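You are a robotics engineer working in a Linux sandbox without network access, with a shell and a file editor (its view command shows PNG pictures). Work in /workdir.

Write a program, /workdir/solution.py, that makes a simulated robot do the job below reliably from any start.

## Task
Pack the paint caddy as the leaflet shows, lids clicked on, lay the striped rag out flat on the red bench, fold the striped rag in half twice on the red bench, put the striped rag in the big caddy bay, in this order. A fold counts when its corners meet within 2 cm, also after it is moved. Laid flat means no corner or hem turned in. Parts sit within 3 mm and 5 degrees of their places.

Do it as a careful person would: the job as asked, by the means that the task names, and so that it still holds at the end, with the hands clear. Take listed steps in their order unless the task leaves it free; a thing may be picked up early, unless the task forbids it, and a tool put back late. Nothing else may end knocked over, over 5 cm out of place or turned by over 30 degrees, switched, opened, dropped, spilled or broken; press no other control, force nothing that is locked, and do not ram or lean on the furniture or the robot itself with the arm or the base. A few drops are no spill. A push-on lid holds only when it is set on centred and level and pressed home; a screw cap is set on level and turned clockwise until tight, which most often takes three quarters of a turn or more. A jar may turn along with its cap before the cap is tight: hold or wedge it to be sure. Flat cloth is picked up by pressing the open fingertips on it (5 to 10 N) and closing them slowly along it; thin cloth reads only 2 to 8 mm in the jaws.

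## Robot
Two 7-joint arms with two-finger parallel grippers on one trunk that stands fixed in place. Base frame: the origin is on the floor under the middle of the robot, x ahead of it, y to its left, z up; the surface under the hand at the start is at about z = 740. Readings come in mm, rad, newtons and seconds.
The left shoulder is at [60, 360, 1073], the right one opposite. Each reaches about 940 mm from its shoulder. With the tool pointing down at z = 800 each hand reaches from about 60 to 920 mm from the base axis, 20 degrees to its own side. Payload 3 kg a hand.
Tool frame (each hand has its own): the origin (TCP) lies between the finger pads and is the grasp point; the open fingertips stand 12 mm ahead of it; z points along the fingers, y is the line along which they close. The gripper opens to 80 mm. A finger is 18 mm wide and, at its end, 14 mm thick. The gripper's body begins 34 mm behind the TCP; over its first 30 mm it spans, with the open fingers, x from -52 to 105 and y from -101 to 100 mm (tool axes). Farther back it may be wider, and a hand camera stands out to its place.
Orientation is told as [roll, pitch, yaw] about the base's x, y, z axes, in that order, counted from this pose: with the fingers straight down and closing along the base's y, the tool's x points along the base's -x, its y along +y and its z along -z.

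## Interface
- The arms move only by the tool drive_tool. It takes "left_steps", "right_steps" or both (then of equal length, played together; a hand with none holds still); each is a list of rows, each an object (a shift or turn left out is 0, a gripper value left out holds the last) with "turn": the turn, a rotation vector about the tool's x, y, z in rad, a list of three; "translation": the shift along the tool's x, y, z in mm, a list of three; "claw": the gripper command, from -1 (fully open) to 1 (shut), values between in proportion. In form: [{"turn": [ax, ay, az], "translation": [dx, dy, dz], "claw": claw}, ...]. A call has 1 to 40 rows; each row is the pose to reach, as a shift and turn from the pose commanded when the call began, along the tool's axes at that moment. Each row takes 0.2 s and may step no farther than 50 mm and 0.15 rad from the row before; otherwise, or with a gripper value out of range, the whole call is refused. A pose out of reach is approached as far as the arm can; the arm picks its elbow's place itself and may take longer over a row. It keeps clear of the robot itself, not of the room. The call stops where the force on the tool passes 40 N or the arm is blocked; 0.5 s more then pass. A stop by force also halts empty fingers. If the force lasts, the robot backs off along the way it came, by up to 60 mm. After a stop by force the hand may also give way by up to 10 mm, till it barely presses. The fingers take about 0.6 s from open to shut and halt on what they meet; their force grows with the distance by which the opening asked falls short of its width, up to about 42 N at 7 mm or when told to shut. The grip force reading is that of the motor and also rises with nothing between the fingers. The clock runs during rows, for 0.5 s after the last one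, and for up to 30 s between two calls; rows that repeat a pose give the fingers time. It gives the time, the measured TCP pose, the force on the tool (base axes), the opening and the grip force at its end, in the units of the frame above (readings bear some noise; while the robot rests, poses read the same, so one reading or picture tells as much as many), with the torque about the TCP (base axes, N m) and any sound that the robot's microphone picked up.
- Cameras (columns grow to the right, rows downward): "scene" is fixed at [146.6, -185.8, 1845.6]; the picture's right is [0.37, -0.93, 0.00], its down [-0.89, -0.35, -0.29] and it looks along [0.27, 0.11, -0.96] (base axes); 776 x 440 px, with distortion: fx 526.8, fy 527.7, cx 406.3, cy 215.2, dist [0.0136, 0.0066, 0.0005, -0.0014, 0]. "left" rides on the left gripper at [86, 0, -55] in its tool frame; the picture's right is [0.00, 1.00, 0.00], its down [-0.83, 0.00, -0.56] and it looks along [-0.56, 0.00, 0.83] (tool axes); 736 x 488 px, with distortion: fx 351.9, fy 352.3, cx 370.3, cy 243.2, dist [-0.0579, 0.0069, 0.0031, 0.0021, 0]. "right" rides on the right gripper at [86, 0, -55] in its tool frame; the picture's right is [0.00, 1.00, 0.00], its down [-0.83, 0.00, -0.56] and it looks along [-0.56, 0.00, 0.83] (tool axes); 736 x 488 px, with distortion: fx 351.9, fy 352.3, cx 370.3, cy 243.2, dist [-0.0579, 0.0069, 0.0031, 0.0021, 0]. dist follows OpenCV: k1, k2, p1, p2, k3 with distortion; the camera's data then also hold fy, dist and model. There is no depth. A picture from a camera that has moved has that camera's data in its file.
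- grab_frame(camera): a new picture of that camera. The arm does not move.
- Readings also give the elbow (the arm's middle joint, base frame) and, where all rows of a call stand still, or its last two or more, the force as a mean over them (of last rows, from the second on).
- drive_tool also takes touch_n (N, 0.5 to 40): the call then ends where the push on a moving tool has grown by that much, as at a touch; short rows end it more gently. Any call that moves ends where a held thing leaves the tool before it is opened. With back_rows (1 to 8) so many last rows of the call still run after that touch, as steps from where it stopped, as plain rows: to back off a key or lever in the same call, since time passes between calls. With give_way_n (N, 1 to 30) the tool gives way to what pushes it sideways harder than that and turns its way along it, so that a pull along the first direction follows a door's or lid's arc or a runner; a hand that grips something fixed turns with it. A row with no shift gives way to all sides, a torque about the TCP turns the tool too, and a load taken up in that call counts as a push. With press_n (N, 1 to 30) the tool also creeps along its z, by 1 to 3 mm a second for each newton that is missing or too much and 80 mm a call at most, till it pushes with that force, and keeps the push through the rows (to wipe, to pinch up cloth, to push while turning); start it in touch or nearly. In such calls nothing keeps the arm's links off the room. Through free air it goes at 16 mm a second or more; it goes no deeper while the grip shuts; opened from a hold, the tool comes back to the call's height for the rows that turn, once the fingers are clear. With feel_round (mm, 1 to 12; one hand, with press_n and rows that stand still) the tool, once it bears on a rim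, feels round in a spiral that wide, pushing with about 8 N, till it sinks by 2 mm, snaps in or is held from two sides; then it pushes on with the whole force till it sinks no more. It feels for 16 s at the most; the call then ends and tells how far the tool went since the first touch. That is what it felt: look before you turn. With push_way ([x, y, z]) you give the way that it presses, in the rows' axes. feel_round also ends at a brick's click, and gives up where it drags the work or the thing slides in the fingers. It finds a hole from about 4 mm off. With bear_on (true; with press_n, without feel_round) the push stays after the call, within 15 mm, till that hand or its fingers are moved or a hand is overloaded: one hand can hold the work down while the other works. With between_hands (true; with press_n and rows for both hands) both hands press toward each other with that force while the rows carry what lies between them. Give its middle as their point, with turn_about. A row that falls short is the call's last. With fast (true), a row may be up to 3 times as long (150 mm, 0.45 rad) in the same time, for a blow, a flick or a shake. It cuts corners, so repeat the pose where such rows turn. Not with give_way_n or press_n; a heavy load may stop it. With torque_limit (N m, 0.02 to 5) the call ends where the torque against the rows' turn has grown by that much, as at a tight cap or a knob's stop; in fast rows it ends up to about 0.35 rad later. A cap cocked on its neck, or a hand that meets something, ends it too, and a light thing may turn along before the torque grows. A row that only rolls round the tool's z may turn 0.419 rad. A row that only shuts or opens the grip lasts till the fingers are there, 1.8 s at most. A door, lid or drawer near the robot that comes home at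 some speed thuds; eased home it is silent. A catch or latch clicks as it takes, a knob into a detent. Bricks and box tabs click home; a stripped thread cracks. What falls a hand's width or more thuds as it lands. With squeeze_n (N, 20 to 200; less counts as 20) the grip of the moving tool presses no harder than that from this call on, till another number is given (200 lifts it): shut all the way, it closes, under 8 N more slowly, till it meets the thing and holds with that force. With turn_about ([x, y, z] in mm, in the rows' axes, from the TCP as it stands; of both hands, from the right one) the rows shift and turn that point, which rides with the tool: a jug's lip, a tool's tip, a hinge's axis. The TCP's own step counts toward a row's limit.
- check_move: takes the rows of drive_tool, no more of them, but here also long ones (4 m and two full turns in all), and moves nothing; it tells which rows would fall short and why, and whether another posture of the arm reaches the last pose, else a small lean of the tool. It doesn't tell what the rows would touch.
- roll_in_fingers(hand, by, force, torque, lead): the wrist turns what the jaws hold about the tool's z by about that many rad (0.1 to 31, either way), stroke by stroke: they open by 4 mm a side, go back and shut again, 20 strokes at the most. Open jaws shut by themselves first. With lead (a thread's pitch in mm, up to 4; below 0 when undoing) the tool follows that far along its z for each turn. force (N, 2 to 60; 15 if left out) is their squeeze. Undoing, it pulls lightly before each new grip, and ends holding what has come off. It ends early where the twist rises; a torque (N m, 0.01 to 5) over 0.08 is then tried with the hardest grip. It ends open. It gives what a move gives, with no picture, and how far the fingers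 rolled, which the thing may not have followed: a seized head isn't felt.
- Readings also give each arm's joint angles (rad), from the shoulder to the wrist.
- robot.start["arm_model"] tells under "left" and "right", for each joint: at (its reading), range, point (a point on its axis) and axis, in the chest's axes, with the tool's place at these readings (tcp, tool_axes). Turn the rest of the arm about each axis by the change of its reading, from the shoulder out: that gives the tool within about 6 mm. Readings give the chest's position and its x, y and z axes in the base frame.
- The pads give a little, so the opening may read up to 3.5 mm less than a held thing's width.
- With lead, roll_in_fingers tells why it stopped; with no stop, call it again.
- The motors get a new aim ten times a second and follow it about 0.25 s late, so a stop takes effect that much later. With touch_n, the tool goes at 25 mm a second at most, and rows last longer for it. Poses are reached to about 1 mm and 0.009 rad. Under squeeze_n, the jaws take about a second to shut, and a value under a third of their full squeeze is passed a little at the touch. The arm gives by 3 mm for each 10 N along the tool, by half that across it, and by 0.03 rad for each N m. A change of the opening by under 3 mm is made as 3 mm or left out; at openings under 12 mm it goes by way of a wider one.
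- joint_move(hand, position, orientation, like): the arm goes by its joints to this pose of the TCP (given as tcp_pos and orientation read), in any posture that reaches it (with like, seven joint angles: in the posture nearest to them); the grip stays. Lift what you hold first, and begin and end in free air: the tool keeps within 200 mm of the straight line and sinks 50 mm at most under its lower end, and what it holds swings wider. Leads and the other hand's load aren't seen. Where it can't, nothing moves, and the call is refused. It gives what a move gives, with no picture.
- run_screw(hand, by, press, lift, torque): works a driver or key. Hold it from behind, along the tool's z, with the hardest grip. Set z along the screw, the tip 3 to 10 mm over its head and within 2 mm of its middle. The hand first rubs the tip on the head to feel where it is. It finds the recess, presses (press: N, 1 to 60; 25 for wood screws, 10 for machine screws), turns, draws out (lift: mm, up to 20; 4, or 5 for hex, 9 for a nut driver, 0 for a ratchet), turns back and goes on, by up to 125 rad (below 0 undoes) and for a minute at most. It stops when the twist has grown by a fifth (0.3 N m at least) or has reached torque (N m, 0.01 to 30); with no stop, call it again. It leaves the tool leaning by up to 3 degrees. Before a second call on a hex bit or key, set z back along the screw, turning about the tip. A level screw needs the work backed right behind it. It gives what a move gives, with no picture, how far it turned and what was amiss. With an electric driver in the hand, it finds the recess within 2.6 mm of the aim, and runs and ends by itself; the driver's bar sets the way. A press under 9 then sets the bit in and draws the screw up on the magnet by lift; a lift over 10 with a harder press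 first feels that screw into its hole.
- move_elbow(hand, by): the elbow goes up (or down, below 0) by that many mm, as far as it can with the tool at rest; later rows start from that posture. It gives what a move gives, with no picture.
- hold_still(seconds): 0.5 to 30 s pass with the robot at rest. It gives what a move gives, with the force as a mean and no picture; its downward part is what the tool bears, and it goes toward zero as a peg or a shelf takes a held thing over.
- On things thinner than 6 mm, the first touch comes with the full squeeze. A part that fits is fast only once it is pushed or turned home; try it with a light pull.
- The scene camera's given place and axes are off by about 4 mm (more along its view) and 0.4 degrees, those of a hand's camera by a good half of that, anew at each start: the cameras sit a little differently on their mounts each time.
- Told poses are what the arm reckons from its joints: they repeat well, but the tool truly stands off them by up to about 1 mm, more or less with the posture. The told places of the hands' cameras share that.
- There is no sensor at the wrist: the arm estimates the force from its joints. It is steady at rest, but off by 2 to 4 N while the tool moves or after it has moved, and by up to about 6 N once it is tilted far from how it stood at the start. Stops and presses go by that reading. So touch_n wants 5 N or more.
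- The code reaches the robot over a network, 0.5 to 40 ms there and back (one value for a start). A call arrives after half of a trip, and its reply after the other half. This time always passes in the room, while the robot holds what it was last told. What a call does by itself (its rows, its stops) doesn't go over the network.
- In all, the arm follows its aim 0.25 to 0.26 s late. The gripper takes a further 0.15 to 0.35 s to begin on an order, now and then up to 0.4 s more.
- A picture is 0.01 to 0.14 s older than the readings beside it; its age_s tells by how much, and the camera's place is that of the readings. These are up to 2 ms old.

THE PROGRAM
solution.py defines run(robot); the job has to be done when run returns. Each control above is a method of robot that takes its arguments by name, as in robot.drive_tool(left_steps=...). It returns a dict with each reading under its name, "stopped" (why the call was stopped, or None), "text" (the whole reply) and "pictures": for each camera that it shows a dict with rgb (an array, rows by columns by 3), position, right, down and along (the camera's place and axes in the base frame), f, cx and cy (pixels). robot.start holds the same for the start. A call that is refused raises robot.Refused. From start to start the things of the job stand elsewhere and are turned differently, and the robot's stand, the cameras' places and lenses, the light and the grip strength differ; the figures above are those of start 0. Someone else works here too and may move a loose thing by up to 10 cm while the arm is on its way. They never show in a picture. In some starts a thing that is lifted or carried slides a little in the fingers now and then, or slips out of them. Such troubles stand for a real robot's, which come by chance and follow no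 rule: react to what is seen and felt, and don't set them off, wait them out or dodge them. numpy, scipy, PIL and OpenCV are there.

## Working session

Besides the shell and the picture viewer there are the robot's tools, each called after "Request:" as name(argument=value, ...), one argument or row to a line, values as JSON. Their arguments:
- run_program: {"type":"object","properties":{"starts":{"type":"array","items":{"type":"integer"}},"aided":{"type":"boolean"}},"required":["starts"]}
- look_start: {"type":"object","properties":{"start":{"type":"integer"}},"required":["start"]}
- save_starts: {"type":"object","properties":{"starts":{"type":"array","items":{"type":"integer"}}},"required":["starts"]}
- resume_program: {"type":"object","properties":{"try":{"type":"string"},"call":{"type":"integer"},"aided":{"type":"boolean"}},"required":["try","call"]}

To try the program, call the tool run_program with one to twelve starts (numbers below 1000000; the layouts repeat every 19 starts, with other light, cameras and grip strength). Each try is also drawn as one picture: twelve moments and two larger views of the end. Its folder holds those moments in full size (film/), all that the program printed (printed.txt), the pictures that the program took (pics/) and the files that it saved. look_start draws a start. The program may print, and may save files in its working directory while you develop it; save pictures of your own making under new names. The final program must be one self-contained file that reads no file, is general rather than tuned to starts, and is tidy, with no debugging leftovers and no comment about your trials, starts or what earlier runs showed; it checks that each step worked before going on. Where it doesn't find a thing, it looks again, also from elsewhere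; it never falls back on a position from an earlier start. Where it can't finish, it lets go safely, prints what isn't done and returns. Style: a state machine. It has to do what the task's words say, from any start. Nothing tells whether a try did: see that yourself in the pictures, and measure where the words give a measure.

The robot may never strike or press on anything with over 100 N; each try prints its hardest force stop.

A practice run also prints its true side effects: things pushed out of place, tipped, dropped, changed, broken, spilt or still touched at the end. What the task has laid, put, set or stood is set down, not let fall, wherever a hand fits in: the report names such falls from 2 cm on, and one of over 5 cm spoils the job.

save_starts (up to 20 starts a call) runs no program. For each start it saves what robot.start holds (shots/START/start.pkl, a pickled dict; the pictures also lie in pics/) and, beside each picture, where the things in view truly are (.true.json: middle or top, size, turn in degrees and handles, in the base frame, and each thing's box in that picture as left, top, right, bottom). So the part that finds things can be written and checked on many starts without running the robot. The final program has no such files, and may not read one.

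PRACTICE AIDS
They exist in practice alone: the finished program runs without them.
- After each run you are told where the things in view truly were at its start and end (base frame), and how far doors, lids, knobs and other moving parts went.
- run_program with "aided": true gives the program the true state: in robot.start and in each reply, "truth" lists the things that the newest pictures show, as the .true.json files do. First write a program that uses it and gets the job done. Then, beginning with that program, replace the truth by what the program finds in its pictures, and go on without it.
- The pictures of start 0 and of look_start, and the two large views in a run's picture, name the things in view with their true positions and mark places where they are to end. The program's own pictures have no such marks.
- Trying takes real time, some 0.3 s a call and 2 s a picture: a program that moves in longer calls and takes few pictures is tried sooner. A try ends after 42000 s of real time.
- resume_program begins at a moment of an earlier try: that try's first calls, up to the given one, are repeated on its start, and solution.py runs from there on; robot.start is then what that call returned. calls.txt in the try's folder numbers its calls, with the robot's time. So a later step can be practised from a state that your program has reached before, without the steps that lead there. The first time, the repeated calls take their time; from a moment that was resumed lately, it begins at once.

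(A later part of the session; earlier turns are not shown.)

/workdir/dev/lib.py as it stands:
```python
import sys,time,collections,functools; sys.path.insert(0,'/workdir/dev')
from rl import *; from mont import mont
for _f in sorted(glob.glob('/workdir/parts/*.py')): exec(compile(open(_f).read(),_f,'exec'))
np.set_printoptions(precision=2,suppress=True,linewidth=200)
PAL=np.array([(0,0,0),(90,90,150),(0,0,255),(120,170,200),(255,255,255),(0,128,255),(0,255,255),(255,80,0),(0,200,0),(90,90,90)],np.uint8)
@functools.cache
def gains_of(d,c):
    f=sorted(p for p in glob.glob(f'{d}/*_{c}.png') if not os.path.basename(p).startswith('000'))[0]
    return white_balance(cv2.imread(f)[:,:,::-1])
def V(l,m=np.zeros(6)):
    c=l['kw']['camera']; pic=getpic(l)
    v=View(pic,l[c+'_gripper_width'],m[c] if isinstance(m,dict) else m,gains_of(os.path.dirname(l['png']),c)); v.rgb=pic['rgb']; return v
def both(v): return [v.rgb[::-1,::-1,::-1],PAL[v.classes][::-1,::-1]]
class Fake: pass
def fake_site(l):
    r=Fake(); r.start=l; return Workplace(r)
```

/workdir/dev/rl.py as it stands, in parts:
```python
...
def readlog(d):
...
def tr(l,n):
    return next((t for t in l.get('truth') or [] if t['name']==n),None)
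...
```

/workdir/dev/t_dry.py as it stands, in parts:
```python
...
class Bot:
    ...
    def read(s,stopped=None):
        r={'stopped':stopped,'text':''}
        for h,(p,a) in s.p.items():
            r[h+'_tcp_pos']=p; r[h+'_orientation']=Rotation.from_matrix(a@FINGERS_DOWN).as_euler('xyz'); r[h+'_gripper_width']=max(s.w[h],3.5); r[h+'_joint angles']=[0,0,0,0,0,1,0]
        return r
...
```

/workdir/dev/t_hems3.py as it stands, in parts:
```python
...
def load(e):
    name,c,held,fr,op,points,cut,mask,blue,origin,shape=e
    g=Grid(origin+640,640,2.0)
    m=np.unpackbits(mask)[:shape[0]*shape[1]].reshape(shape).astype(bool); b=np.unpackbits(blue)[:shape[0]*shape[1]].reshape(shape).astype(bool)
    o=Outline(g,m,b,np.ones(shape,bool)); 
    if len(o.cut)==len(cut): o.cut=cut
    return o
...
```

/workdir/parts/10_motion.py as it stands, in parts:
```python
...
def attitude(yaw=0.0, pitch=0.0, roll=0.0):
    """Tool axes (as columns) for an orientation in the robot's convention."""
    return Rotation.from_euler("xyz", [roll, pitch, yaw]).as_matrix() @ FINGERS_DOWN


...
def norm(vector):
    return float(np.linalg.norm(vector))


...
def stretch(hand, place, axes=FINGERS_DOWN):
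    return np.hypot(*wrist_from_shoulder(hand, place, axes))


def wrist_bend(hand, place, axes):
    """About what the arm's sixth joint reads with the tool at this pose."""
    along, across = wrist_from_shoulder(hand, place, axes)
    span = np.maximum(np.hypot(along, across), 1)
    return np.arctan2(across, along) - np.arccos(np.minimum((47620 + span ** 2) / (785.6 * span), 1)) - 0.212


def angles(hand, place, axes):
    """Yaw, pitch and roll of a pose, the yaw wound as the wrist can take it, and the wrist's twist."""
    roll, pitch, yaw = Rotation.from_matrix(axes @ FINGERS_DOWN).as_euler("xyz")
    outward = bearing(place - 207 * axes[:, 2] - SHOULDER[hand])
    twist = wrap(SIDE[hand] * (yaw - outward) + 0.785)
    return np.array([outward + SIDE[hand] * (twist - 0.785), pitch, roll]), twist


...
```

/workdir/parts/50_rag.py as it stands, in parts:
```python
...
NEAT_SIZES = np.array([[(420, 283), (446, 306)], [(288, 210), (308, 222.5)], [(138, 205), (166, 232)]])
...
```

```bash
cd /workdir/dev; cat > s_stop2.py <<'EOF'
from lib import *
R=[]
for d in sorted(glob.glob('/workdir/data/061_start*')+glob.glob('/workdir/data/059_start*')):
    for l in readlog(d):
        if l['call']=='drive_tool' and l['kw'].get('press_n')==8.0 and 'left_steps' in l['kw'] and len(l['kw']['left_steps'])>5:
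            p=np.array(l['left_tcp_pos']); r,pi,y=l['left_orientation']; ax=attitude(y,pi,r); q=l['left_joint angles']
            R.append((bool(l.get('stopped')),q[5],wrist_bend('left',p,ax),q[6],q[3],q[4],angles('left',p,ax)[1],stretch('left',p,ax)))
R=np.array(R)
for name,k,bins in (('q5',1,[-1,-.3,-.2,-.1,0,.06,.1,.15,.2,.3,.5,1,3]),('bend',2,[-1,-.3,-.2,-.1,0,.06,.1,.15,.2,.3,.5,1,3]),('q6',3,[-4,-3,-2.5,-2,-1,0,1,2,3]),('q3',4,[0,2,2.4,2.6,2.7,2.8,3]),('stretch',7,[0,260,300,340,380,420,500,800])):
    print(name,[(a,int(R[(R[:,k]>=a)&(R[:,k]<b),0].sum()),int(((R[:,k]>=a)&(R[:,k]<b)).sum())) for a,b in zip(bins,bins[1:])])
print(R[R[:,0]>0].round(2))
EOF
python3 s_stop2.py
```

```text
q5 [(-1, 0, 0), (-0.3, 0, 0), (-0.2, 0, 0), (-0.1, 3, 6), (0, 9, 23), (0.06, 0, 25), (0.1, 0, 14), (0.15, 0, 8), (0.2, 2, 42), (0.3, 2, 97), (0.5, 1, 176), (1, 0, 25)]
bend [(-1, 0, 0), (-0.3, 0, 0), (-0.2, 0, 0), (-0.1, 3, 7), (0, 9, 33), (0.06, 0, 18), (0.1, 0, 12), (0.15, 0, 13), (0.2, 2, 61), (0.3, 2, 106), (0.5, 1, 151), (1, 0, 15)]
q6 [(-4, 2, 9), (-3, 0, 84), (-2.5, 4, 60), (-2, 8, 192), (-1, 2, 36), (0, 1, 28), (1, 0, 7), (2, 0, 0)]
q3 [(0, 1, 179), (2, 0, 81), (2.4, 2, 70), (2.6, 1, 44), (2.7, 7, 31), (2.8, 6, 11)]
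stretch [(0, 0, 1), (260, 8, 17), (300, 6, 50), (340, 0, 59), (380, 2, 41), (420, 0, 56), (500, 1, 192)]
[[  1.     0.03   0.01  -2.37   2.72   0.48  -1.21 307.38]
 [  1.     0.05   0.05  -1.52   2.72   0.01  -0.72 315.29]
 [  1.     0.21   0.21   0.05   2.49   0.08   0.89 385.52]
 [  1.     0.05   0.04  -0.79   2.75  -0.4   -0.31 299.51]
 [  1.     0.29   0.27  -3.11   2.67   0.27  -2.12 327.73]
 [  1.     0.37   0.33  -2.05   2.48  -0.43  -1.56 384.62]
 [  1.     0.01   0.01  -1.37   2.74  -0.19  -0.73 309.2 ]
 [  1.     0.01   0.01  -1.96   2.74   0.02  -1.15 308.55]
 [  1.     0.01   0.01  -1.76   2.74  -0.23  -1.15 307.79]
 [  1.     0.73   0.67  -0.97   1.56  -0.48  -0.45 611.89]
 [  1.    -0.07  -0.09  -2.47   2.84   0.7   -1.15 262.69]
 [  1.    -0.07  -0.08  -2.28   2.86   0.45  -1.16 264.  ]
 [  1.     0.02   0.02  -1.45   2.83  -0.    -0.66 278.97]
 [  1.     0.01   0.01  -1.58   2.85   0.17  -0.67 273.09]
 [  1.     0.01   0.    -1.68   2.85   0.3   -0.67 271.  ]
 [  1.     0.5    0.36  -3.42   2.75   0.77  -2.08 289.33]
 [  1.    -0.    -0.02  -1.85   2.85   0.58  -0.64 262.07]]
```

```bash
cd /workdir/dev; cat > s_drag2.py <<'EOF'
from lib import *
import re,ast
res=[]
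for d in sorted(glob.glob('/workdir/data/061_start*')):
    L={l['n']:l for l in readlog(d)}
    T=open(d+'/printed.txt').read().split('\n'); n=0; c=None; cur=None; kind=None; k=0
    for line in T:
        m=re.match(r'\s+#(\d+) ',line)
        if m:
            n=int(m.group(1))
            t=tr(L[n],'striped rag') if n in L and L[n]['call']=='grab_frame' else None
            if t: c=np.array(t['own_corners'],float); op=t['lies_open']
        elif line.startswith('== SPREAD'): k=0
        elif line.startswith('== SMOOTH'): k+=1; cur=dict(s=d[-3:],n=n,c=c,op=op,k=k,irons=[])
        elif line.startswith('RAG ironed') and cur: cur['irons'].append((line[11:],L[n]))
        elif line.startswith('QUAD') and cur:
            cur.update(c2=c,op2=op,neat=line.split()[2]); res.append(cur); cur=None
for k in (1,2,3):
    R=[r for r in res if r['k']==k]; mv=np.array([np.median(np.linalg.norm((r['c2']-r['c'])[:,:2],axis=1)) for r in R])
    print(k,len(R),'neat after',sum(r['neat']=='True' for r in R),'moved>8',(mv>8).sum(),np.sort(mv).round()[::-1][:14])
for r in res:
    if len(r['irons'])==1:
        l=r['irons'][0][1]; h='left' if 'left' in r['irons'][0][0] else 'right'
        print(r['s'],r['n'],r['k'],r['neat'],np.linalg.norm((r['c2']-r['c'])[:,:2],axis=1).round(),r['op'],r['op2'],r['irons'][0][0],np.round(l[h+'_orientation'],3),np.round(l[h+'_moment'],2),np.round(l[h+'_contact_force']),round(l[h+'_tcp_pos'][2],1))
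EOF
python3 s_drag2.py | cut -c1-220
```

```text
1 47 neat after 14 moved>8 16 [120.  67.  49.  46.  33.  29.  27.  26.  26.  24.  23.  17.  17.  16.]
2 33 neat after 2 moved>8 17 [102.  83.  80.  68.  50.  44.  37.  34.  18.  16.  16.  14.  13.  12.]
3 14 neat after 0 moved>8 3 [38. 26. 18.  8.  7.  7.  7.  4.  2.  0.  0.  0.  0.  0.]
191 458 2 False [1. 8. 0. 1.] 0.96 0.96 ['left'] [-0.64, 0.76] [[479.0, 375.0, 759.0]] [ 0.01 -0.    0.7 ] [-0.24 -0.3  -0.16] [ 1. -1.  4.] 753.6
191 466 3 False [ 0. 23.  0.  1.] 0.96 0.96 ['left'] [-0.67, 0.74] [[482.0, 377.0, 759.0]] [ 0.01 -0.    0.73] [ 0.09 -0.14 -0.05] [ 1. -2.  5.] 753.7
191 862 3 False [1. 2. 3. 1.] 0.96 0.97 ['left'] [-0.76, 0.66] [[536.0, 344.0, 759.0]] [ 0.01 -0.    0.85] [-0.26 -0.3  -0.05] [0. 1. 7.] 753.9
191 919 2 True [ 0. 12.  0.  0.] 0.98 0.97 ['left'] [0.8, 0.6] [[697.0, 394.0, 759.0]] [ 0.01 -0.   -0.93] [-0.31  0.2  -0.13] [-2. -0.  7.] 753.8
194 619 2 False [16.  9. 12. 12.] 0.99 0.98 ['left'] [0.57, -0.82] [[668.0, 75.0, 759.0]] [-0.01 -0.01  0.61] [-0.07 -0.02 -0.13] [-3.  3.  6.] 753.8
194 629 3 False [32. 27. 18. 25.] 0.98 0.98 ['left'] [0.63, -0.78] [[669.0, 63.0, 759.0]] [-0.01 -0.01  0.68] [ 0.07 -0.21 -0.08] [-3. -2.  8.] 754.2
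194 687 2 False [ 0. 11.  0.  0.] 0.99 0.99 ['left'] [-0.79, -0.61] [[483.0, 74.0, 759.0]] [-0.01 -0.   -0.9 ] [ 0.09 -0.29 -0.09] [1. 1. 6.] 753.9
194 697 3 False [0. 0. 0. 0.] 0.99 0.99 ['left'] [-0.79, -0.62] [[484.0, 75.0, 759.0]] [-0.01 -0.01 -0.9 ] [ 0.   -0.12  0.04] [0. 0. 6.] 753.7
194 791 2 False [11. 12.  9. 10.] 0.98 0.98 ['left'] [0.56, -0.83] [[679.0, 68.0, 759.0]] [-0.01 -0.01  0.59] [0.3  0.06 0.02] [-2. -1.  7.] 754.0
194 801 3 False [9. 8. 5. 7.] 0.98 0.98 ['left'] [0.56, -0.83] [[684.0, 62.0, 759.0]] [-0.01  0.    0.6 ] [ 0.34 -0.17  0.  ] [-3. -1.  5.] 754.0
194 907 2 False [21. 17. 17. 18.] 0.97 0.96 ['left'] [0.55, -0.84] [[671.0, 45.0, 759.0]] [-0.01 -0.    0.58] [0.42 0.07 0.08] [-0. -2.  7.] 754.4
194 917 3 False [19. 21. 13. 17.] 0.96 0.97 ['left'] [0.56, -0.83] [[678.0, 32.0, 759.0]] [-0.02 -0.01  0.59] [ 0.04 -0.16  0.07] [-3. -0.  7.] 754.2
196 303 2 False [17. 14. 10. 13.] 0.99 0.99 ['left'] [0.59, -0.81] [[602.0, 173.0, 759.0]] [-0.01  0.    0.64] [0.22 0.28 0.11] [-0.  0.  6.] 754.4
196 311 3 False [10.  6.  7.  8.] 0.99 0.99 ['left'] [0.6, -0.8] [[609.0, 161.0, 759.0]] [-0.01  0.    0.64] [0.36 0.39 0.06] [ 0. -0.  7.] 754.3
196 414 2 False [19. 18. 11. 15.] 0.98 0.98 ['left'] [0.63, -0.78] [[595.0, 170.0, 759.0]] [-0.01 -0.    0.69] [ 0.    0.27 -0.04] [-1.  3.  9.] 754.3
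196 422 3 False [8. 7. 6. 6.] 0.98 0.98 ['left'] [0.64, -0.77] [[605.0, 156.0, 759.0]] [-0.01 -0.    0.69] [0.04 0.49 0.02] [-0.  2.  6.] 754.2
196 476 2 False [0. 2. 1. 0.] 0.97 0.97 ['left'] [-0.78, -0.62] [[424.0, 203.0, 759.0]] [-0.   -0.01 -0.9 ] [ 0.25  0.2  -0.04] [4. 2. 6.] 753.8
196 645 2 False [45. 36. 24. 32.] 0.99 0.98 ['left'] [-0.86, -0.5] [[443.0, 127.0, 759.0]] [-0.02 -0.   -1.05] [0.09 0.33 0.17] [4. 0. 5.] 754.5
196 784 2 False [1. 7. 0. 0.] 0.96 0.97 ['left'] [0.65, -0.76] [[576.0, 161.0, 759.0]] [-0.01 -0.    0.71] [ 0.19  0.28 -0.15] [-0.  2.  6.] 754.3
196 792 3 False [0. 1. 0. 0.] 0.97 0.97 ['left'] [0.63, -0.78] [[576.0, 164.0, 759.0]] [-0.01  0.    0.68] [0.17 0.39 0.09] [0. 0. 6.] 754.2
196 962 2 True [1. 2. 0. 0.] 0.97 0.97 ['left'] [0.67, -0.74] [[576.0, 175.0, 759.0]] [-0.01 -0.    0.74] [0.14 0.33 0.01] [-1.  2.  6.] 754.0
198 839 2 False [14. 14.  9.  9.] 0.99 0.99 ['left'] [0.64, -0.77] [[683.0, 102.0, 759.0]] [-0.01 -0.    0.69] [-0.1   0.29 -0.3 ] [-2.  1.  6.] 754.1
198 849 3 False [7. 7. 5. 6.] 0.99 0.99 ['left'] [0.62, -0.78] [[690.0, 95.0, 759.0]] [-0.01 -0.    0.67] [ 0.    0.25 -0.16] [-1.  1.  6.] 754.1
198 973 2 False [0. 0. 0. 4.] 0.98 0.98 ['left'] [-0.87, -0.49] [[489.0, 105.0, 759.0]] [-0.02 -0.   -1.06] [ 0.35 -0.05 -0.19] [1. 0. 5.] 754.3
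198 985 3 False [0. 0. 0. 1.] 0.98 0.98 ['left'] [-0.88, -0.47] [[490.0, 105.0, 759.0]] [-0.01 -0.   -1.08] [-0.09  0.19 -0.26] [2. 2. 7.] 753.8
198 1064 2 False [5. 7. 0. 2.] 0.99 0.99 ['left'] [-0.66, 0.75] [[539.0, 438.0, 759.0]] [0.01 0.   0.72] [ 0.23 -0.19 -0.18] [-0. -4.  5.] 754.2
198 1074 3 False [5. 4. 3. 4.] 0.99 0.99 ['left'] [-0.65, 0.76] [[535.0, 439.0, 759.0]] [0.01 0.   0.71] [ 0.18 -0.01 -0.23] [ 1. -3.  6.] 754.1
```

```bash
cd /workdir/dev; cat > s_drag3.py <<'EOF'
from lib import *
import re,ast
res=[]
for d in sorted(glob.glob('/workdir/data/061_start*')+glob.glob('/workdir/data/059_start*')):
    L={l['n']:l for l in readlog(d)}
    T=open(d+'/printed.txt').read().split('\n'); n=0; c=None; cur=None; k=0; q=''
    for line in T:
        m=re.match(r'\s+#(\d+) ',line)
        if m:
            n=int(m.group(1))
            t=tr(L[n],'striped rag') if n in L and L[n]['call']=='grab_frame' else None
            if t: c=np.array(t['own_corners'],float); op=t['lies_open']
            if cur and n in L and L[n]['kw'].get('touch_n')==6: cur['strokes']+=1
        elif line.startswith('== SPREAD'): k=0
        elif line.startswith('== SMOOTH'): k+=1; cur=dict(s=d[-12:],n=n,c=c,op=op,k=k,strokes=0,t=int(line.split()[-1]),before=q)
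        elif line.startswith('== READ') and cur: cur['t']=int(line.split()[-1])-cur['t']
        elif line.startswith('QUAD'):
            q=line.split()[2]
            if cur: cur.update(c2=c,op2=op,neat=line.split()[2]); res.append(cur); cur=None
for run in ('059','061'):
  for k in (1,2,3):
    R=[r for r in res if r['k']==k and r['s'].startswith(run)]
    print(run,k,len(R),sum(r['neat']=='True' for r in R),'t',np.mean([r['t'] for r in R]).round())
R=[r for r in res if r['k']==1]
for b in ('True','False'):
  for n in range(0,14):
    Q=[r for r in R if r['strokes']==n and r['before']==b]
    if Q: print('neat before',b,'strokes',n,len(Q),'neat after',sum(r['neat']=='True' for r in Q),'t',np.mean([r['t'] for r in Q]).round(),'drag',sorted([round(np.median(np.linalg.norm((r['c2']-r['c'])[:,:2],axis=1))) for r in Q])[::-1][:8])
for a,b in ((0,.88),(.88,.92),(.92,.95),(.95,.97),(.97,1.1)):
    Q=[r for r in R if a<=r['op']<b]; print(a,b,len(Q),sum(r['neat']=='True' for r in Q))
EOF
python3 s_drag3.py | cut -c1-220
```

```text
059 1 80 26 t 75.0
059 2 54 4 t 39.0
059 3 0 0 t nan
061 1 47 14 t 82.0
061 2 33 2 t 85.0
061 3 14 0 t 29.0
neat before True strokes 4 20 neat after 20 t 62.0 drag [8, 6, 5, 5, 5, 4, 4, 3]
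neat before False strokes 4 39 neat after 12 t 58.0 drag [39, 29, 10, 9, 9, 9, 8, 8]
neat before False strokes 5 2 neat after 0 t 65.0 drag [8, 4]
neat before False strokes 6 6 neat after 0 t 82.0 drag [39, 26, 21, 17, 2, 0]
neat before False strokes 7 5 neat after 1 t 98.0 drag [33, 17, 17, 8, 1]
neat before False strokes 8 47 neat after 7 t 95.0 drag [120, 67, 66, 65, 59, 53, 51, 50]
neat before False strokes 9 4 neat after 0 t 95.0 drag [78, 20, 6, 4]
neat before False strokes 10 1 neat after 0 t 95.0 drag [75]
neat before False strokes 11 1 neat after 0 t 159.0 drag [64]
neat before False strokes 12 2 neat after 0 t 94.0 drag [65, 18]
0 0.88 29 1
0.88 0.92 25 6
0.92 0.95 13 1
0.95 0.97 19 8
0.97 1.1 41 24
numpy/_core/fromnumeric.py:3860: RuntimeWarning: Mean of empty slice.
  return _methods._mean(a, axis=axis, dtype=dtype,
numpy/_core/_methods.py:144: RuntimeWarning: invalid value encountered in scalar divide
  ret = ret.dtype.type(ret / rcount)
```

```bash
cd /workdir/dev; cat > s_share.py <<'EOF'
from lib import *
import re,ast
res=[]
for d in sorted(glob.glob('/workdir/data/061_start*')+glob.glob('/workdir/data/059_start*')):
    T=open(d+'/printed.txt').read().split('\n'); share=None; cur=None; prev=''
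    for line in T:
        if line.startswith('QUAD'):
            m=re.match(r'QUAD \d \w+ (\[\[.*?\]\]) \[.*?\] ([\d.]+)',line); s=np.array(ast.literal_eval(m.group(1))); share=float(m.group(2))*s.mean(axis=1).prod()/429/292
            if cur: res.append(cur+[share]); cur=None
        elif line.startswith('== SPREAD'): cur=[d[-3:],prev,share,'']; prev='SPREAD'
        elif line.startswith(('== SPAN','== HANG','== FOLD','== RECOVER')): prev=line.split()[1][:4]
        elif line.startswith('Setback') and cur: cur[3]=line[20:50]
for a,b in ((0,.4),(.4,.5),(.5,.55),(.55,.6),(.6,.65),(.65,.7),(.7,.8),(.8,.9),(.9,2)):
    Q=[r for r in res if a<=r[2]<b]; print(a,b,len(Q),'setb',sum(bool(r[3]) for r in Q),'>.85',sum(r[4]>.85 for r in Q),'>.96',sum(r[4]>.96 for r in Q),collections.Counter(r[1] for r in Q))
print([(r[0],r[1],round(r[2],2),r[3]) for r in res if r[3]])
EOF
python3 s_share.py | cut -c1-1500; grep -n "between_fingers" -B12 -A14 ../parts/40_pack.py | sed -n 1,120p
```

```text
0 0.4 4 setb 2 >.85 0 >.96 0 Counter({'RECO': 2, 'SPREAD': 2})
0.4 0.5 7 setb 1 >.85 3 >.96 0 Counter({'SPAN': 6, 'RECO': 1})
0.5 0.55 9 setb 1 >.85 8 >.96 0 Counter({'SPAN': 9})
0.55 0.6 20 setb 3 >.85 13 >.96 5 Counter({'SPAN': 19, 'RECO': 1})
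0.6 0.65 34 setb 1 >.85 26 >.96 15 Counter({'SPAN': 33, 'SPREAD': 1})
0.65 0.7 8 setb 0 >.85 8 >.96 6 Counter({'SPAN': 5, 'SPREAD': 2, 'RECO': 1})
0.7 0.8 10 setb 0 >.85 7 >.96 1 Counter({'SPREAD': 9, 'RECO': 1})
0.8 0.9 18 setb 0 >.85 13 >.96 6 Counter({'SPREAD': 17, 'RECO': 1})
0.9 2 57 setb 2 >.85 53 >.96 39 Counter({'SPREAD': 55, 'FOLD': 1, 'RECO': 1})
[('174', 'SPREAD', np.float64(0.93), 'G: the move was stopped (stopp'), ('180', 'SPAN', np.float64(0.56), 'G: the move was stopped (stopp'), ('182', 'SPREAD', np.float64(0.91), 'G: the move was stopped (stopp'), ('185', 'SPAN', np.float64(0.47), "G: the rag's edge does not com"), ('200', 'SPAN', np.float64(0.62), "G: the rag's edge does not com"), ('200', 'SPAN', np.float64(0.54), 'G: the rag is not in the left '), ('200', 'SPAN', np.float64(0.58), "G: the rag's edge does not com"), ('200', 'RECO', np.float64(0.29), "G: the rag's edge does not com"), ('200', 'SPAN', np.float64(0.57), "G: the rag's edge does not com"), ('200', 'SPREAD', np.float64(0.26), "G: the rag's edge does not com")]
276-            site.go(hand, site.lifted(place + UP * rise, axes, OPEN_WIDTH[kind]), axes, opening=OPEN_WIDTH[kind])
277-            seen = self.see_again(hand, thing)
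278-            if seen is None:
279-                self.tried.pop()
280-                self.look_around(hand, thing)
281-                continue
282-            site.things[name] = seen
283-            turn = seen.axes @ thing.axes.T
284-            place, axes = seen.middle + turn @ (place - thing.middle), turn @ axes
285-            arms.move(hand, site.lifted(at(place, seen.outline()[:, 2].max() + 4 + TIP), axes, OPEN_WIDTH[kind]), axes)
286-            if arms.move(hand, place, touch_n=9) and arms.place(hand)[2] > place[2] + 4:
287-                raise Setback(f"the fingers met something on their way to the {title(name)}")
288:            if not self.between_fingers(hand, seen):
289-                self.look_around(hand, seen)
290-                continue
291-            arms.jaws([hand], [GRIP_WIDTH[kind] + 4, max(GRIP_WIDTH[kind] - 10, 0)])
292-            self.hand, self.load = hand, seen.held(*arms.pose(hand))
293-            self.load.middle[1] -= (self.load.middle + self.load.axes @ GRIP_POINT[kind])[1]
294-            self.check_grip()
295-            self.tried.pop()
296-            del site.things[name]
297-            return {"pot": State.SEAT_POT, "lid": State.FIT_LID, "brush": State.LAY_BRUSH}[kind] if direct else State.SET_DOWN
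298-        raise Setback(f"the {title(name)} was not where it had been seen")
299-
300-    def see_again(self, hand, thing):
301-        """The thing as a close picture shows it, if it still lies about where it did."""
302-        view = self.site.look(hand)
--
306-                                        yaw + np.radians(np.arange(-5, 5.1, 0.5)), 1.0)
307-            if thing.tilt > 0.06:
308-                return thing if score > 0.2 else None
309-            pose, _, agreement = fit_edges(view, pose, BRUSH_EDGES + [0, 0, z, 0, 0])
310-            seen = Thing("brush", None, at(pose, z), turned(UP * pose[2]))
311-            return seen if score > 0.45 and agreement > 0.6 and norm(seen.middle - thing.middle) < 11 else None
312-        likeness = Likeness([view], thing, 62, 1.6)
313-        seen, _ = likeness.fit(thing, shifts(4, *LEVEL), 2)
314-        seen, agreement = seen.snapped(view, shifts(1, *LEVEL))
315-        sure = likeness.quality(seen) > 0.45 and agreement > 0.35
316-        return seen if sure and norm(seen.middle - thing.middle) < 14 else None
317-
318:    def between_fingers(self, hand, thing):
319-        view = self.site.look(hand)
320-        if thing.kind == "brush":
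321-            handle = thing.middle + np.outer(np.linspace(-70, -10, 12), thing.axes[:, 0]) + 5 * UP
322-            ferrule = view.classes_at(thing.middle + np.outer([29, 32, 35], thing.axes[:, 0]) + 7 * UP)
323-            return (view.classes_at(handle) == RED).mean() > 0.4 or (ferrule == WHITE).any() or fit_edges(
324-                view, np.array([*thing.middle[:2], bearing(thing.axes[:, 0])]),
325-                BRUSH_EDGES + [0, 0, thing.middle[2], 0, 0])[1][1] > 10
326-        seen, agreement = thing.snapped(view, shifts(1, *LEVEL))
327-        return agreement > 0.3 and norm(seen.middle - thing.middle) < 4.5
328-
329-    def look_around(self, hand, thing):
330-        """Rise and look for a thing that is no longer where it was."""
331-        outward = bearing(thing.middle - SHOULDER[hand])
332-        view = self.site.look_at(hand, thing.middle + at(40 * heading(outward), 0), 370, attitude(outward, 0.2))
```

```bash
cd /workdir; sed -n 1,300p parts/40_pack.py; cat dev/ed.py
```

```text
# ---------------------------------------------------------------- packing the caddy

PARTS = [(kind, paint) for kind in SIZES for paint in PAINTS] + [("brush", None)]
GRIP_POINT = {"pot": np.array([0, 0, 16.0]), "lid": np.array([0, 0, 6.5]), "brush": np.array([-22, 0, 7.5])}
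GRIP_WIDTH = {"pot": 52.0, "lid": 58.0, "brush": 16.0}
OPEN_WIDTH = {"pot": JAW, "lid": JAW, "brush": 44.0}
LEANS = (0.0, 0.1, -0.1, 0.2, -0.2, 0.3, -0.3, 0.4, -0.4, 0.5)
SPIRAL = [(0, 0), (0, 0), (1.8, 0), (-1.8, 0), (0, 1.8), (0, -1.8), (3.5, 0), (-3.5, 0)]


def title(name):
    return " ".join(word for word in name[::-1] if word)


def tool_for(load, middle, yaw, axis=UP):
    """The tool's pose that brings a held thing's middle to a place, and its axis to a direction."""
    axes = attitude(yaw)
    now = axes @ load.axes[:, 2]
    axes = turned(unit(np.cross(now, axis)) * math.acos(np.clip(now @ axis, -1, 1))) @ axes
    return middle - axes @ load.middle, axes


def on_its_side(kind, paint, middle, yaw):
    return Thing(kind, paint, middle, turned(UP * yaw) @ turned([0, math.pi / 2, 0]))


class Packer:
    """The states that put pots, lids and brush into the caddy, in the leaflet's order."""

    def __init__(self, site):
        self.site, self.arms = site, site.arms
        self.name = self.hand = self.load = None
        self.surveys = itertools.count()
        self.doubtful = set()
        self.tried = []

    # -- finding things

    def spot(self, views, name, middle, reach):
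        """A thing that stands as it should, near this place in some pictures."""
        kind, paint = name
        if kind == "brush":
            z = self.site.ground(middle) if reach < 200 else BENCH_Z
            pose, score = find_pattern(views, BRUSH_PATTERN, z + 14, middle, reach)
            return Thing(kind, paint, at(pose, z + 8), turned(UP * pose[2])) if score > 0.45 else None
        best, top, z = None, 0.5 if kind == "pot" else 0.62, BENCH_Z + 0.7 * SIZES[kind][1]
        for view, xy in [(view, xy) for view in views for xy in paint_spots(view, paint, z, middle, reach)]:
            if not self.site.on_bench(xy, -10) or best and norm(best.middle[:2] - xy) < 25:
                continue
            fits, ground = {}, self.site.ground(xy)
            for shape, (_, height) in SIZES.items():
                guess = view.onto(view.project(at(xy, z)), ground + 0.7 * height)[0]
                guess = Thing(shape, paint, at(guess, ground + height / 2))
                whole = [v for v in views if v is view or (v.classes_at(guess.outline()) != HIDDEN).mean() > 0.9]
                likeness = Likeness(whole, guess, 66, 2.0)
                thing, score = likeness.fit(guess, shifts(8, *LEVEL), 4)
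                fits[shape] = score / len(whole), likeness.quality(thing), thing
            score, quality, thing = fits[kind]
            if score >= max(fit[0] for fit in fits.values()) and quality > top:
                best, top = thing, quality
        return best

    def hide_packed(self, view):
        for name in self.site.packed:
            view.hide(self.site.goal(name).outline())
        for x, _ in HOLES.values():
            view.hide(placed(self.site.caddy, [at(xy, CADDY_TOP) for xy in patch(x - 25, x + 25, -48, -26, 2, 2)]))
        return view

    def overviews(self, count):
        return [view for _ in range(count) for view in self.site.overview(next(self.surveys))]

    def survey(self):
        site = self.site
        views = self.overviews(2)
        if not site.find_furniture(views):
            raise Setback("the bench, the caddy or the leaflet is not to be seen")
        wanted = [name for name in PARTS if name not in site.packed]
        site.things = {name: thing for name in wanted if (thing := self.spot(views, name, site.bench, 700))}
        self.doubtful |= set(wanted) - set(site.things)
        site.map_bench(views)
        for hand in HANDS[::-1]:
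            if hand not in site.mounts:
                site.calibrate_camera(hand)
        return State.CHOOSE

    def choose(self):
        site = self.site
        left = [name for name in PARTS if name not in site.packed]
        if not left:
            return State.CHECK_CADDY
        step = [name for name in left if name[0] == left[0][0]]

        def order(name):
            if name in self.doubtful:
                return -1.0
            if 0.0 not in self.leans_at_goal(name):
                return 0.0
            return norm(site.things[name].middle - SHOULDER["right"])

        self.name = min(step, key=order)
        return State.SEARCH if self.name in self.doubtful else State.PICK

    def likely_spots(self, views):
        """A few places, well apart, where the thing may lie; first those on which the pictures agree best."""
        site, (kind, paint), z = self.site, self.name, BENCH_Z + 22

        def paint_shown(xy):
            seen = np.array([view.classes_at(Grid(xy, 32, 2.0).level(z)) for view in views])
            return (seen == PAINTS[paint]).sum() / ((seen != HIDDEN).sum() + seen[0].size)

        if kind == "brush":
            poses = [find_pattern([view], BRUSH_PATTERN, z + 6, site.bench, 700) for view in views]
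            seeds = [(score, pose[:2]) for pose, score in poses]
        else:
            seeds = [(paint_shown(xy), xy) for view in views for xy in paint_spots(view, paint, z, site.bench, 700)]
        spots = []
        for _, xy in sorted(seeds, key=lambda seed: -seed[0]):
            if site.on_bench(xy, -5) and all(norm(xy - spot) > 45 for spot in spots):
                spots.append(xy)
        return spots[:3]

    def search(self):
        """Find a thing that was dropped or lost from sight, however it lies."""
        site, kind = self.site, self.name[0]
        others = [thing for name, thing in site.things.items() if name != self.name and name not in self.doubtful]

        def blanked(view):
            for other in others:
                view.hide(other.outline())
            return self.hide_packed(view)

        for xy in self.likely_spots([blanked(view) for view in self.overviews(3)]):
            hand = min(HANDS, key=lambda h: abs(stretch(h, at(xy, BENCH_Z)) - 380))
            outward = bearing(xy - SHOULDER[hand][:2])
            views = [blanked(site.look_at(hand, at(xy, BENCH_Z + 28), 290, attitude(outward, pitch, roll)))
                     for pitch, roll in ((0.75, 0.5), (0.75, -0.5), (0.05, 0.0))]
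            thing = self.brush_as_it_lies(views, xy) if kind == "brush" else self.round_as_it_lies(views, xy)
            if thing:
                site.things[self.name] = thing
                self.doubtful.discard(self.name)
                goal = site.goal(self.name)
                if kind == "brush" and self.in_slot(thing):
                    return State.TRIM_BRUSH
                if kind == "pot" and norm(thing.middle - goal.middle) < 4 and thing.tilt < 0.1:
                    return self.packed()
                return State.NUDGE if norm(self.off_the_wall(thing)) > 10 and len(self.tried) < 6 else State.PICK
        raise Setback(f"the {title(self.name)} is not to be seen")

    def round_as_it_lies(self, views, xy):
        kind, paint = self.name
        (radius, height), ground = SIZES[kind], self.site.ground(xy)
        standing = Thing(kind, paint, at(xy, ground + height / 2))
        guesses = [standing] + [on_its_side(kind, paint, at(xy, ground + radius), k * math.pi / 4) for k in range(8)]
        if kind == "pot":
            guesses.append(standing.moved(np.zeros(3), [math.pi, 0, 0]))
        likeness = Likeness(views, standing, 85, 2.5)
        thing, _ = max((likeness.fit(guess, shifts(12, *np.eye(3)) + turns(0.3, *np.eye(3)), 3) for guess in guesses),
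                       key=lambda fit: fit[1])
        likeness = Likeness(views, thing, 56, 1.2)
        thing, _ = likeness.fit(thing, shifts(3, *np.eye(3)) + turns(0.08, *np.eye(3)), 3)
        if likeness.quality(thing) < 0.55:
            return None
        axis = thing.axes[:, 2] * (-1 if kind == "lid" and thing.axes[2, 2] < 0 else 1)
        tilt = math.acos(np.clip(axis[2], -1, 1))
        resting = round(tilt / (math.pi / 2)) * math.pi / 2
        tilt = resting if abs(tilt - resting) < 0.15 else tilt
        return Thing(kind, paint, thing.middle, turned(UP * bearing(axis)) @ turned([0, tilt, 0]))

    @staticmethod
    def brush_as_it_lies(views, xy):
        def score(change):
            trial = thing.moved(change[:3], change[3:])
            return sum(weight * table[view.classes_at(trial.middle + np.column_stack(
                [points, np.full(len(points), 6.0)]) @ trial.axes.T)].mean()
                       for view in views for points, table, weight in BRUSH_PATTERN)

        (pose, _), z = max(((find_pattern(views, BRUSH_PATTERN, z + 6, xy, 60), z)
                            for z in BENCH_Z + np.arange(8, 90, 12)), key=lambda found: found[0][1])
        thing = Thing("brush", None, at(pose, z), turned(UP * pose[2]))
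        change, top = climb(score, np.zeros(6), shifts(6, *np.eye(3)) + turns(0.12, UP, thing.axes[:, 1]), 4)
        whole = len(views) * sum(weight for _, _, weight in BRUSH_PATTERN)
        return thing.moved(change[:3], change[3:]) if top > 0.45 * whole else None

    def in_slot(self, brush):
        goal = self.site.goal(brush.name)
        off = (brush.middle - goal.middle) @ goal.axes
        return abs(off[1]) < 9 and abs(off[2]) < 6 and brush.axes[:, 0] @ goal.axes[:, 0] > 0.985

    def off_the_wall(self, thing):
        """The shift that makes room for the fingers round a thing that has fallen into the big bay."""
        caddy = self.site.caddy
        if self.site.ground(thing.middle) != CADDY_FLOOR or thing.kind == "pot" and thing.tilt < 0.7:
            return np.zeros(3)
        local, free = within(caddy, thing.middle[:2]) - BAY_MIDDLE, BAY_HALF - (70, 82)
        return at(placed(caddy, BAY_MIDDLE + np.clip(local, -free, free)) - thing.middle[:2], 0)

    def nudge(self):
        """Slide a thing under the fingertips away from the walls of the big bay."""
        site, arms, thing = self.site, self.arms, self.site.things[self.name]
        axes = attitude(site.caddy[2], 0.0, -0.2)
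        place = at(thing.middle, thing.outline()[:, 2].max()) - TIP * axes[:, 2]
        self.tried.append(("right", place, axes))
        self.doubtful.add(self.name)
        site.go("right", site.lifted(place + 10 * UP, axes, 0), axes, opening=0)
        if not arms.move("right", at(place, CADDY_FLOOR + 16), touch_n=5):
            raise Setback(f"the {title(self.name)} is not under the fingers")
        arms.move("right", arms.aim["right"][0] + self.off_the_wall(thing), speed=30, press_n=5)
        arms.move("right", arms.aim["right"][0] + 60 * UP)
        return State.SEARCH

    # -- planning grips

    def leans_at_goal(self, name):
        """The leans of the right hand with which it can put a thing in its place."""
        goal = self.site.goal(name)
        place = goal.middle + goal.axes @ GRIP_POINT[name[0]]
        leans = [lean for lean in LEANS if all(
            in_reach("right", place + UP * rise, attitude(self.site.caddy[2], lean)) for rise in (0, 40, 90))]
        return [lean for lean in leans if abs(lean - leans[0]) < 0.11]

    def best_grip(self, hand, thing, leans, spare=0.0):
        """The clearest pose in which a hand can take a thing, leaning by one of these angles."""
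        points = self.site.obstacles(thing.name)
        points = np.vstack([points[np.linalg.norm((points - thing.middle)[:, :2], axis=1) < 260], np.zeros(3)])
        opening, best, top = OPEN_WIDTH[thing.kind], None, -np.inf
        spins = (0.0,) if thing.kind == "brush" else np.arange(32) * math.pi / 16
        for lean in leans:
            for spin in spins:
                axes = thing.axes @ attitude(spin, lean)
                place = thing.middle + thing.axes @ (GRIP_POINT[thing.kind] * (abs(lean) < 1))
                rise = self.site.ground(thing.middle) + 2 - lowest_of_hand(place, axes, opening)
                if thing.middle[2] > self.site.ground(thing.middle) and rise > 0:
                    place = place + UP * rise
                if axes[2, 2] > -0.45 or rise > 9 and thing.middle[2] > self.site.ground(thing.middle):
                    continue
                if not (in_reach(hand, place, axes, spare) and in_reach(hand, place + 90 * UP, axes)):
                    continue
                room = clearance(place, axes, opening, points)
                merit = min(room, 12) - 30 * abs(lean) - 3 * abs(angles(hand, place, axes)[0][0])
                merit -= 8 * sum(h == hand and norm(p - place) < 25 and norm(turn_between(a, axes)) < 0.4
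                                 for h, p, a in self.tried)
                if merit > top and (room > 0 or thing.tilt < 0.7 or abs(lean) > 1):
                    best, top = (place, axes), merit
        return best

    def plan(self, thing):
        """Which hand takes a thing and how, and whether it can go straight to its place from there."""
        failures = sum(hand == "right" and norm(place - thing.middle) < 45 for hand, place, _ in self.tried)
        nearer = sorted(HANDS, key=lambda hand: stretch(hand, thing.middle))
        if thing.tilt < 0.7 and thing.middle[1] < 260 and (failures < 2 or nearer[0] == "right"):
            grip = self.best_grip("right", thing, self.leans_at_goal(thing.name), 15)
            if grip:
                return "right", grip, True
        reverse = Thing(thing.kind, thing.paint, thing.middle - 44 * thing.axes[:, 0], thing.axes @ turned(UP * math.pi))
        ways = [(thing, LEANS), (thing, (-0.55, -0.65)), (thing, (-1.57, -1.3, -1.1, -2.1, -2.5, -2.6))]
        for shape, leans in [(thing, LEANS), (reverse, LEANS)] if thing.kind == "brush" else ways:
            for hand in nearer:
                grip = self.best_grip(hand, shape, leans)
                if grip and (grip[1][2, 2] < -0.9 or self.arms.allows(hand, self.site.way(hand, *grip))):
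                    return hand, grip, False
        raise Setback(f"the {title(thing.name)} is out of reach")

    # -- taking and carrying

    def pick(self):
        site, arms, name = self.site, self.arms, self.name
        kind = name[0]
        for _ in range(5):
            thing = site.things[name]
            hand, (place, axes), direct = self.plan(thing)
            rise = thing.outline()[:, 2].max() + 16 + TIP - place[2] + (45 if kind == "brush" else 0)
            self.tried.append((hand, place, axes))
            site.go(hand, site.lifted(place + UP * rise, axes, OPEN_WIDTH[kind]), axes, opening=OPEN_WIDTH[kind])
            seen = self.see_again(hand, thing)
            if seen is None:
                self.tried.pop()
                self.look_around(hand, thing)
                continue
            site.things[name] = seen
            turn = seen.axes @ thing.axes.T
            place, axes = seen.middle + turn @ (place - thing.middle), turn @ axes
            arms.move(hand, site.lifted(at(place, seen.outline()[:, 2].max() + 4 + TIP), axes, OPEN_WIDTH[kind]), axes)
            if arms.move(hand, place, touch_n=9) and arms.place(hand)[2] > place[2] + 4:
                raise Setback(f"the fingers met something on their way to the {title(name)}")
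            if not self.between_fingers(hand, seen):
                self.look_around(hand, seen)
                continue
            arms.jaws([hand], [GRIP_WIDTH[kind] + 4, max(GRIP_WIDTH[kind] - 10, 0)])
            self.hand, self.load = hand, seen.held(*arms.pose(hand))
            self.load.middle[1] -= (self.load.middle + self.load.axes @ GRIP_POINT[kind])[1]
            self.check_grip()
            self.tried.pop()
            del site.things[name]
            return {"pot": State.SEAT_POT, "lid": State.FIT_LID, "brush": State.LAY_BRUSH}[kind] if direct else State.SET_DOWN
        raise Setback(f"the {title(name)} was not where it had been seen")

    def see_again(self, hand, thing):
class Ed:
    def __init__(s,f): s.f='/workdir/'+f; s.s=open(s.f).read()
    def rep(s,a,b):
        assert s.s.count(a)==1,(s.s.count(a),a)
        s.s=s.s.replace(a,b); return s
    def cut(s,a,b,new):
        i=s.s.index(a); j=s.s.index(b,i) if b else len(s.s); s.s=s.s[:i]+new+s.s[j:]; return s
    def save(s): open(s.f,'w').write(s.s)
```

```bash
cd /workdir/dev; cat > s_drag4.py <<'EOF'
from lib import *
import re,ast,pickle
res=[]
for d in sorted(glob.glob('/workdir/data/061_start*')+glob.glob('/workdir/data/059_start*')):
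    T=open(d+'/printed.txt').read().split('\n'); cur=None; k=0; q=''
    for line in T:
        if line.startswith('== SPREAD'): k=0
        elif line.startswith('== SMOOTH'): k+=1; cur=dict(s=d[-12:],k=k,before=q)
        elif line.startswith('QUAD'):
            q=line
            if cur: cur.update(neat=line.split()[2]); res.append(cur); cur=None
def parse(line):
    m=re.match(r'QUAD \d \w+ (\[\[.*?\]\]) (\[.*?\]) ([\d.]+)',line); s=np.array(ast.literal_eval(m.group(1))); lo,hi=NEAT_SIZES[0]
    return s,bool((lo<s.min(1)).all() and (s.max(1)<hi).all()),float(m.group(3))*s.mean(axis=1).prod()/429/292,max(ast.literal_eval(m.group(2)))
R=[(r['neat']=='True',*parse(r['before'])) for r in res if r['k']==1]
for hs in (True,False):
    for a,b in ((0,.88),(.88,.92),(.92,.95),(.95,.97),(.97,1.2)):
        Q=[r for r in R if r[2]==hs and a<=r[3]<b]; print(hs,a,b,len(Q),sum(r[0] for r in Q))
for r in R:
    if r[0] and not r[2]: print(r[1].tolist(),round(r[3],2),r[4])
print(sorted((r[4],r[0]) for r in R if r[2] and r[4]>11))
H=pickle.load(open('/workdir/data/hems3.pkl','rb'))
for w in (0,60,120,200,300):
  for wl in (4,2):
    E=[min(F,key=lambda f:f['astray']+abs(f['length']-429)/wl-40*f['wave']-200*f['par']+w*f['fill'])['err'] for n,op,F in H if F]
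    print(w,wl,np.mean(E).round(1),np.mean(np.array(E)<10).round(2))
print(np.mean([min(f['err'] for f in F)<10 for n,op,F in H if F]))
EOF
python3 s_drag4.py | cut -c1-1200; grep -n "tried" ../parts/40_pack.py
```

```text
True 0 0.88 0 0
True 0.88 0.92 0 0
True 0.92 0.95 0 0
True 0.95 0.97 0 0
True 0.97 1.2 57 31
False 0 0.88 12 1
False 0.88 0.92 25 3
False 0.92 0.95 17 3
False 0.95 0.97 8 1
False 0.97 1.2 8 1
[[429.0, 433.0], [268.0, 264.0]] 0.92 9.0
[[433.0, 435.0], [282.0, 298.0]] 1.0 11.0
[[436.0, 434.0], [265.0, 271.0]] 0.93 9.0
[[435.0, 431.0], [259.0, 271.0]] 0.93 7.0
[[429.0, 437.0], [265.0, 267.0]] 0.92 8.0
[[429.0, 427.0], [265.0, 245.0]] 0.87 14.0
[[426.0, 432.0], [266.0, 266.0]] 0.91 5.0
[[408.0, 427.0], [301.0, 276.0]] 0.95 11.0
[[433.0, 435.0], [268.0, 261.0]] 0.92 5.0
[(12.0, True), (12.0, True), (13.0, False), (13.0, True), (14.0, True), (15.0, False), (15.0, False), (16.0, False), (16.0, True), (17.0, False), (18.0, False), (19.0, False), (19.0, False), (19.0, False), (19.0, False), (23.0, False), (25.0, False), (25.0, False), (26.0, False), (27.0, True), (28.0, False), (28.0, False), (29.0, False), (29.0, False), (29.0, False), (40.0, False), (42.0, False), (42.0, True), (43.0, False), (47.0, False), (53.0, False), (63.0, False)]
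0 4 16.5 0.52
0 2 16.2 0.52
60 4 16.7 0.52
60 2 16.4 0.52
120 4 16.3 0.52
120 2 16.1 0.53
200 4 16.1 0.53
200 2 15.9 0.53
300 4 15.9 0.54
300 2 15.8 0.54
0.59
37:        self.tried = []
149:                return State.NUDGE if norm(self.off_the_wall(thing)) > 10 and len(self.tried) < 6 else State.PICK
205:        self.tried.append(("right", place, axes))
244:                                 for h, p, a in self.tried)
251:        failures = sum(hand == "right" and norm(place - thing.middle) < 45 for hand, place, _ in self.tried)
275:            self.tried.append((hand, place, axes))
279:                self.tried.pop()
295:            self.tried.pop()
389:        for _, place, _ in self.tried:
421:            self.tried.append((hand, place, axes))
428:            if touched and arms.place(hand)[2] < place[2] + 5 * len(self.tried) ** 2:
429:                self.tried.pop()
574:        self.tried.clear()
```

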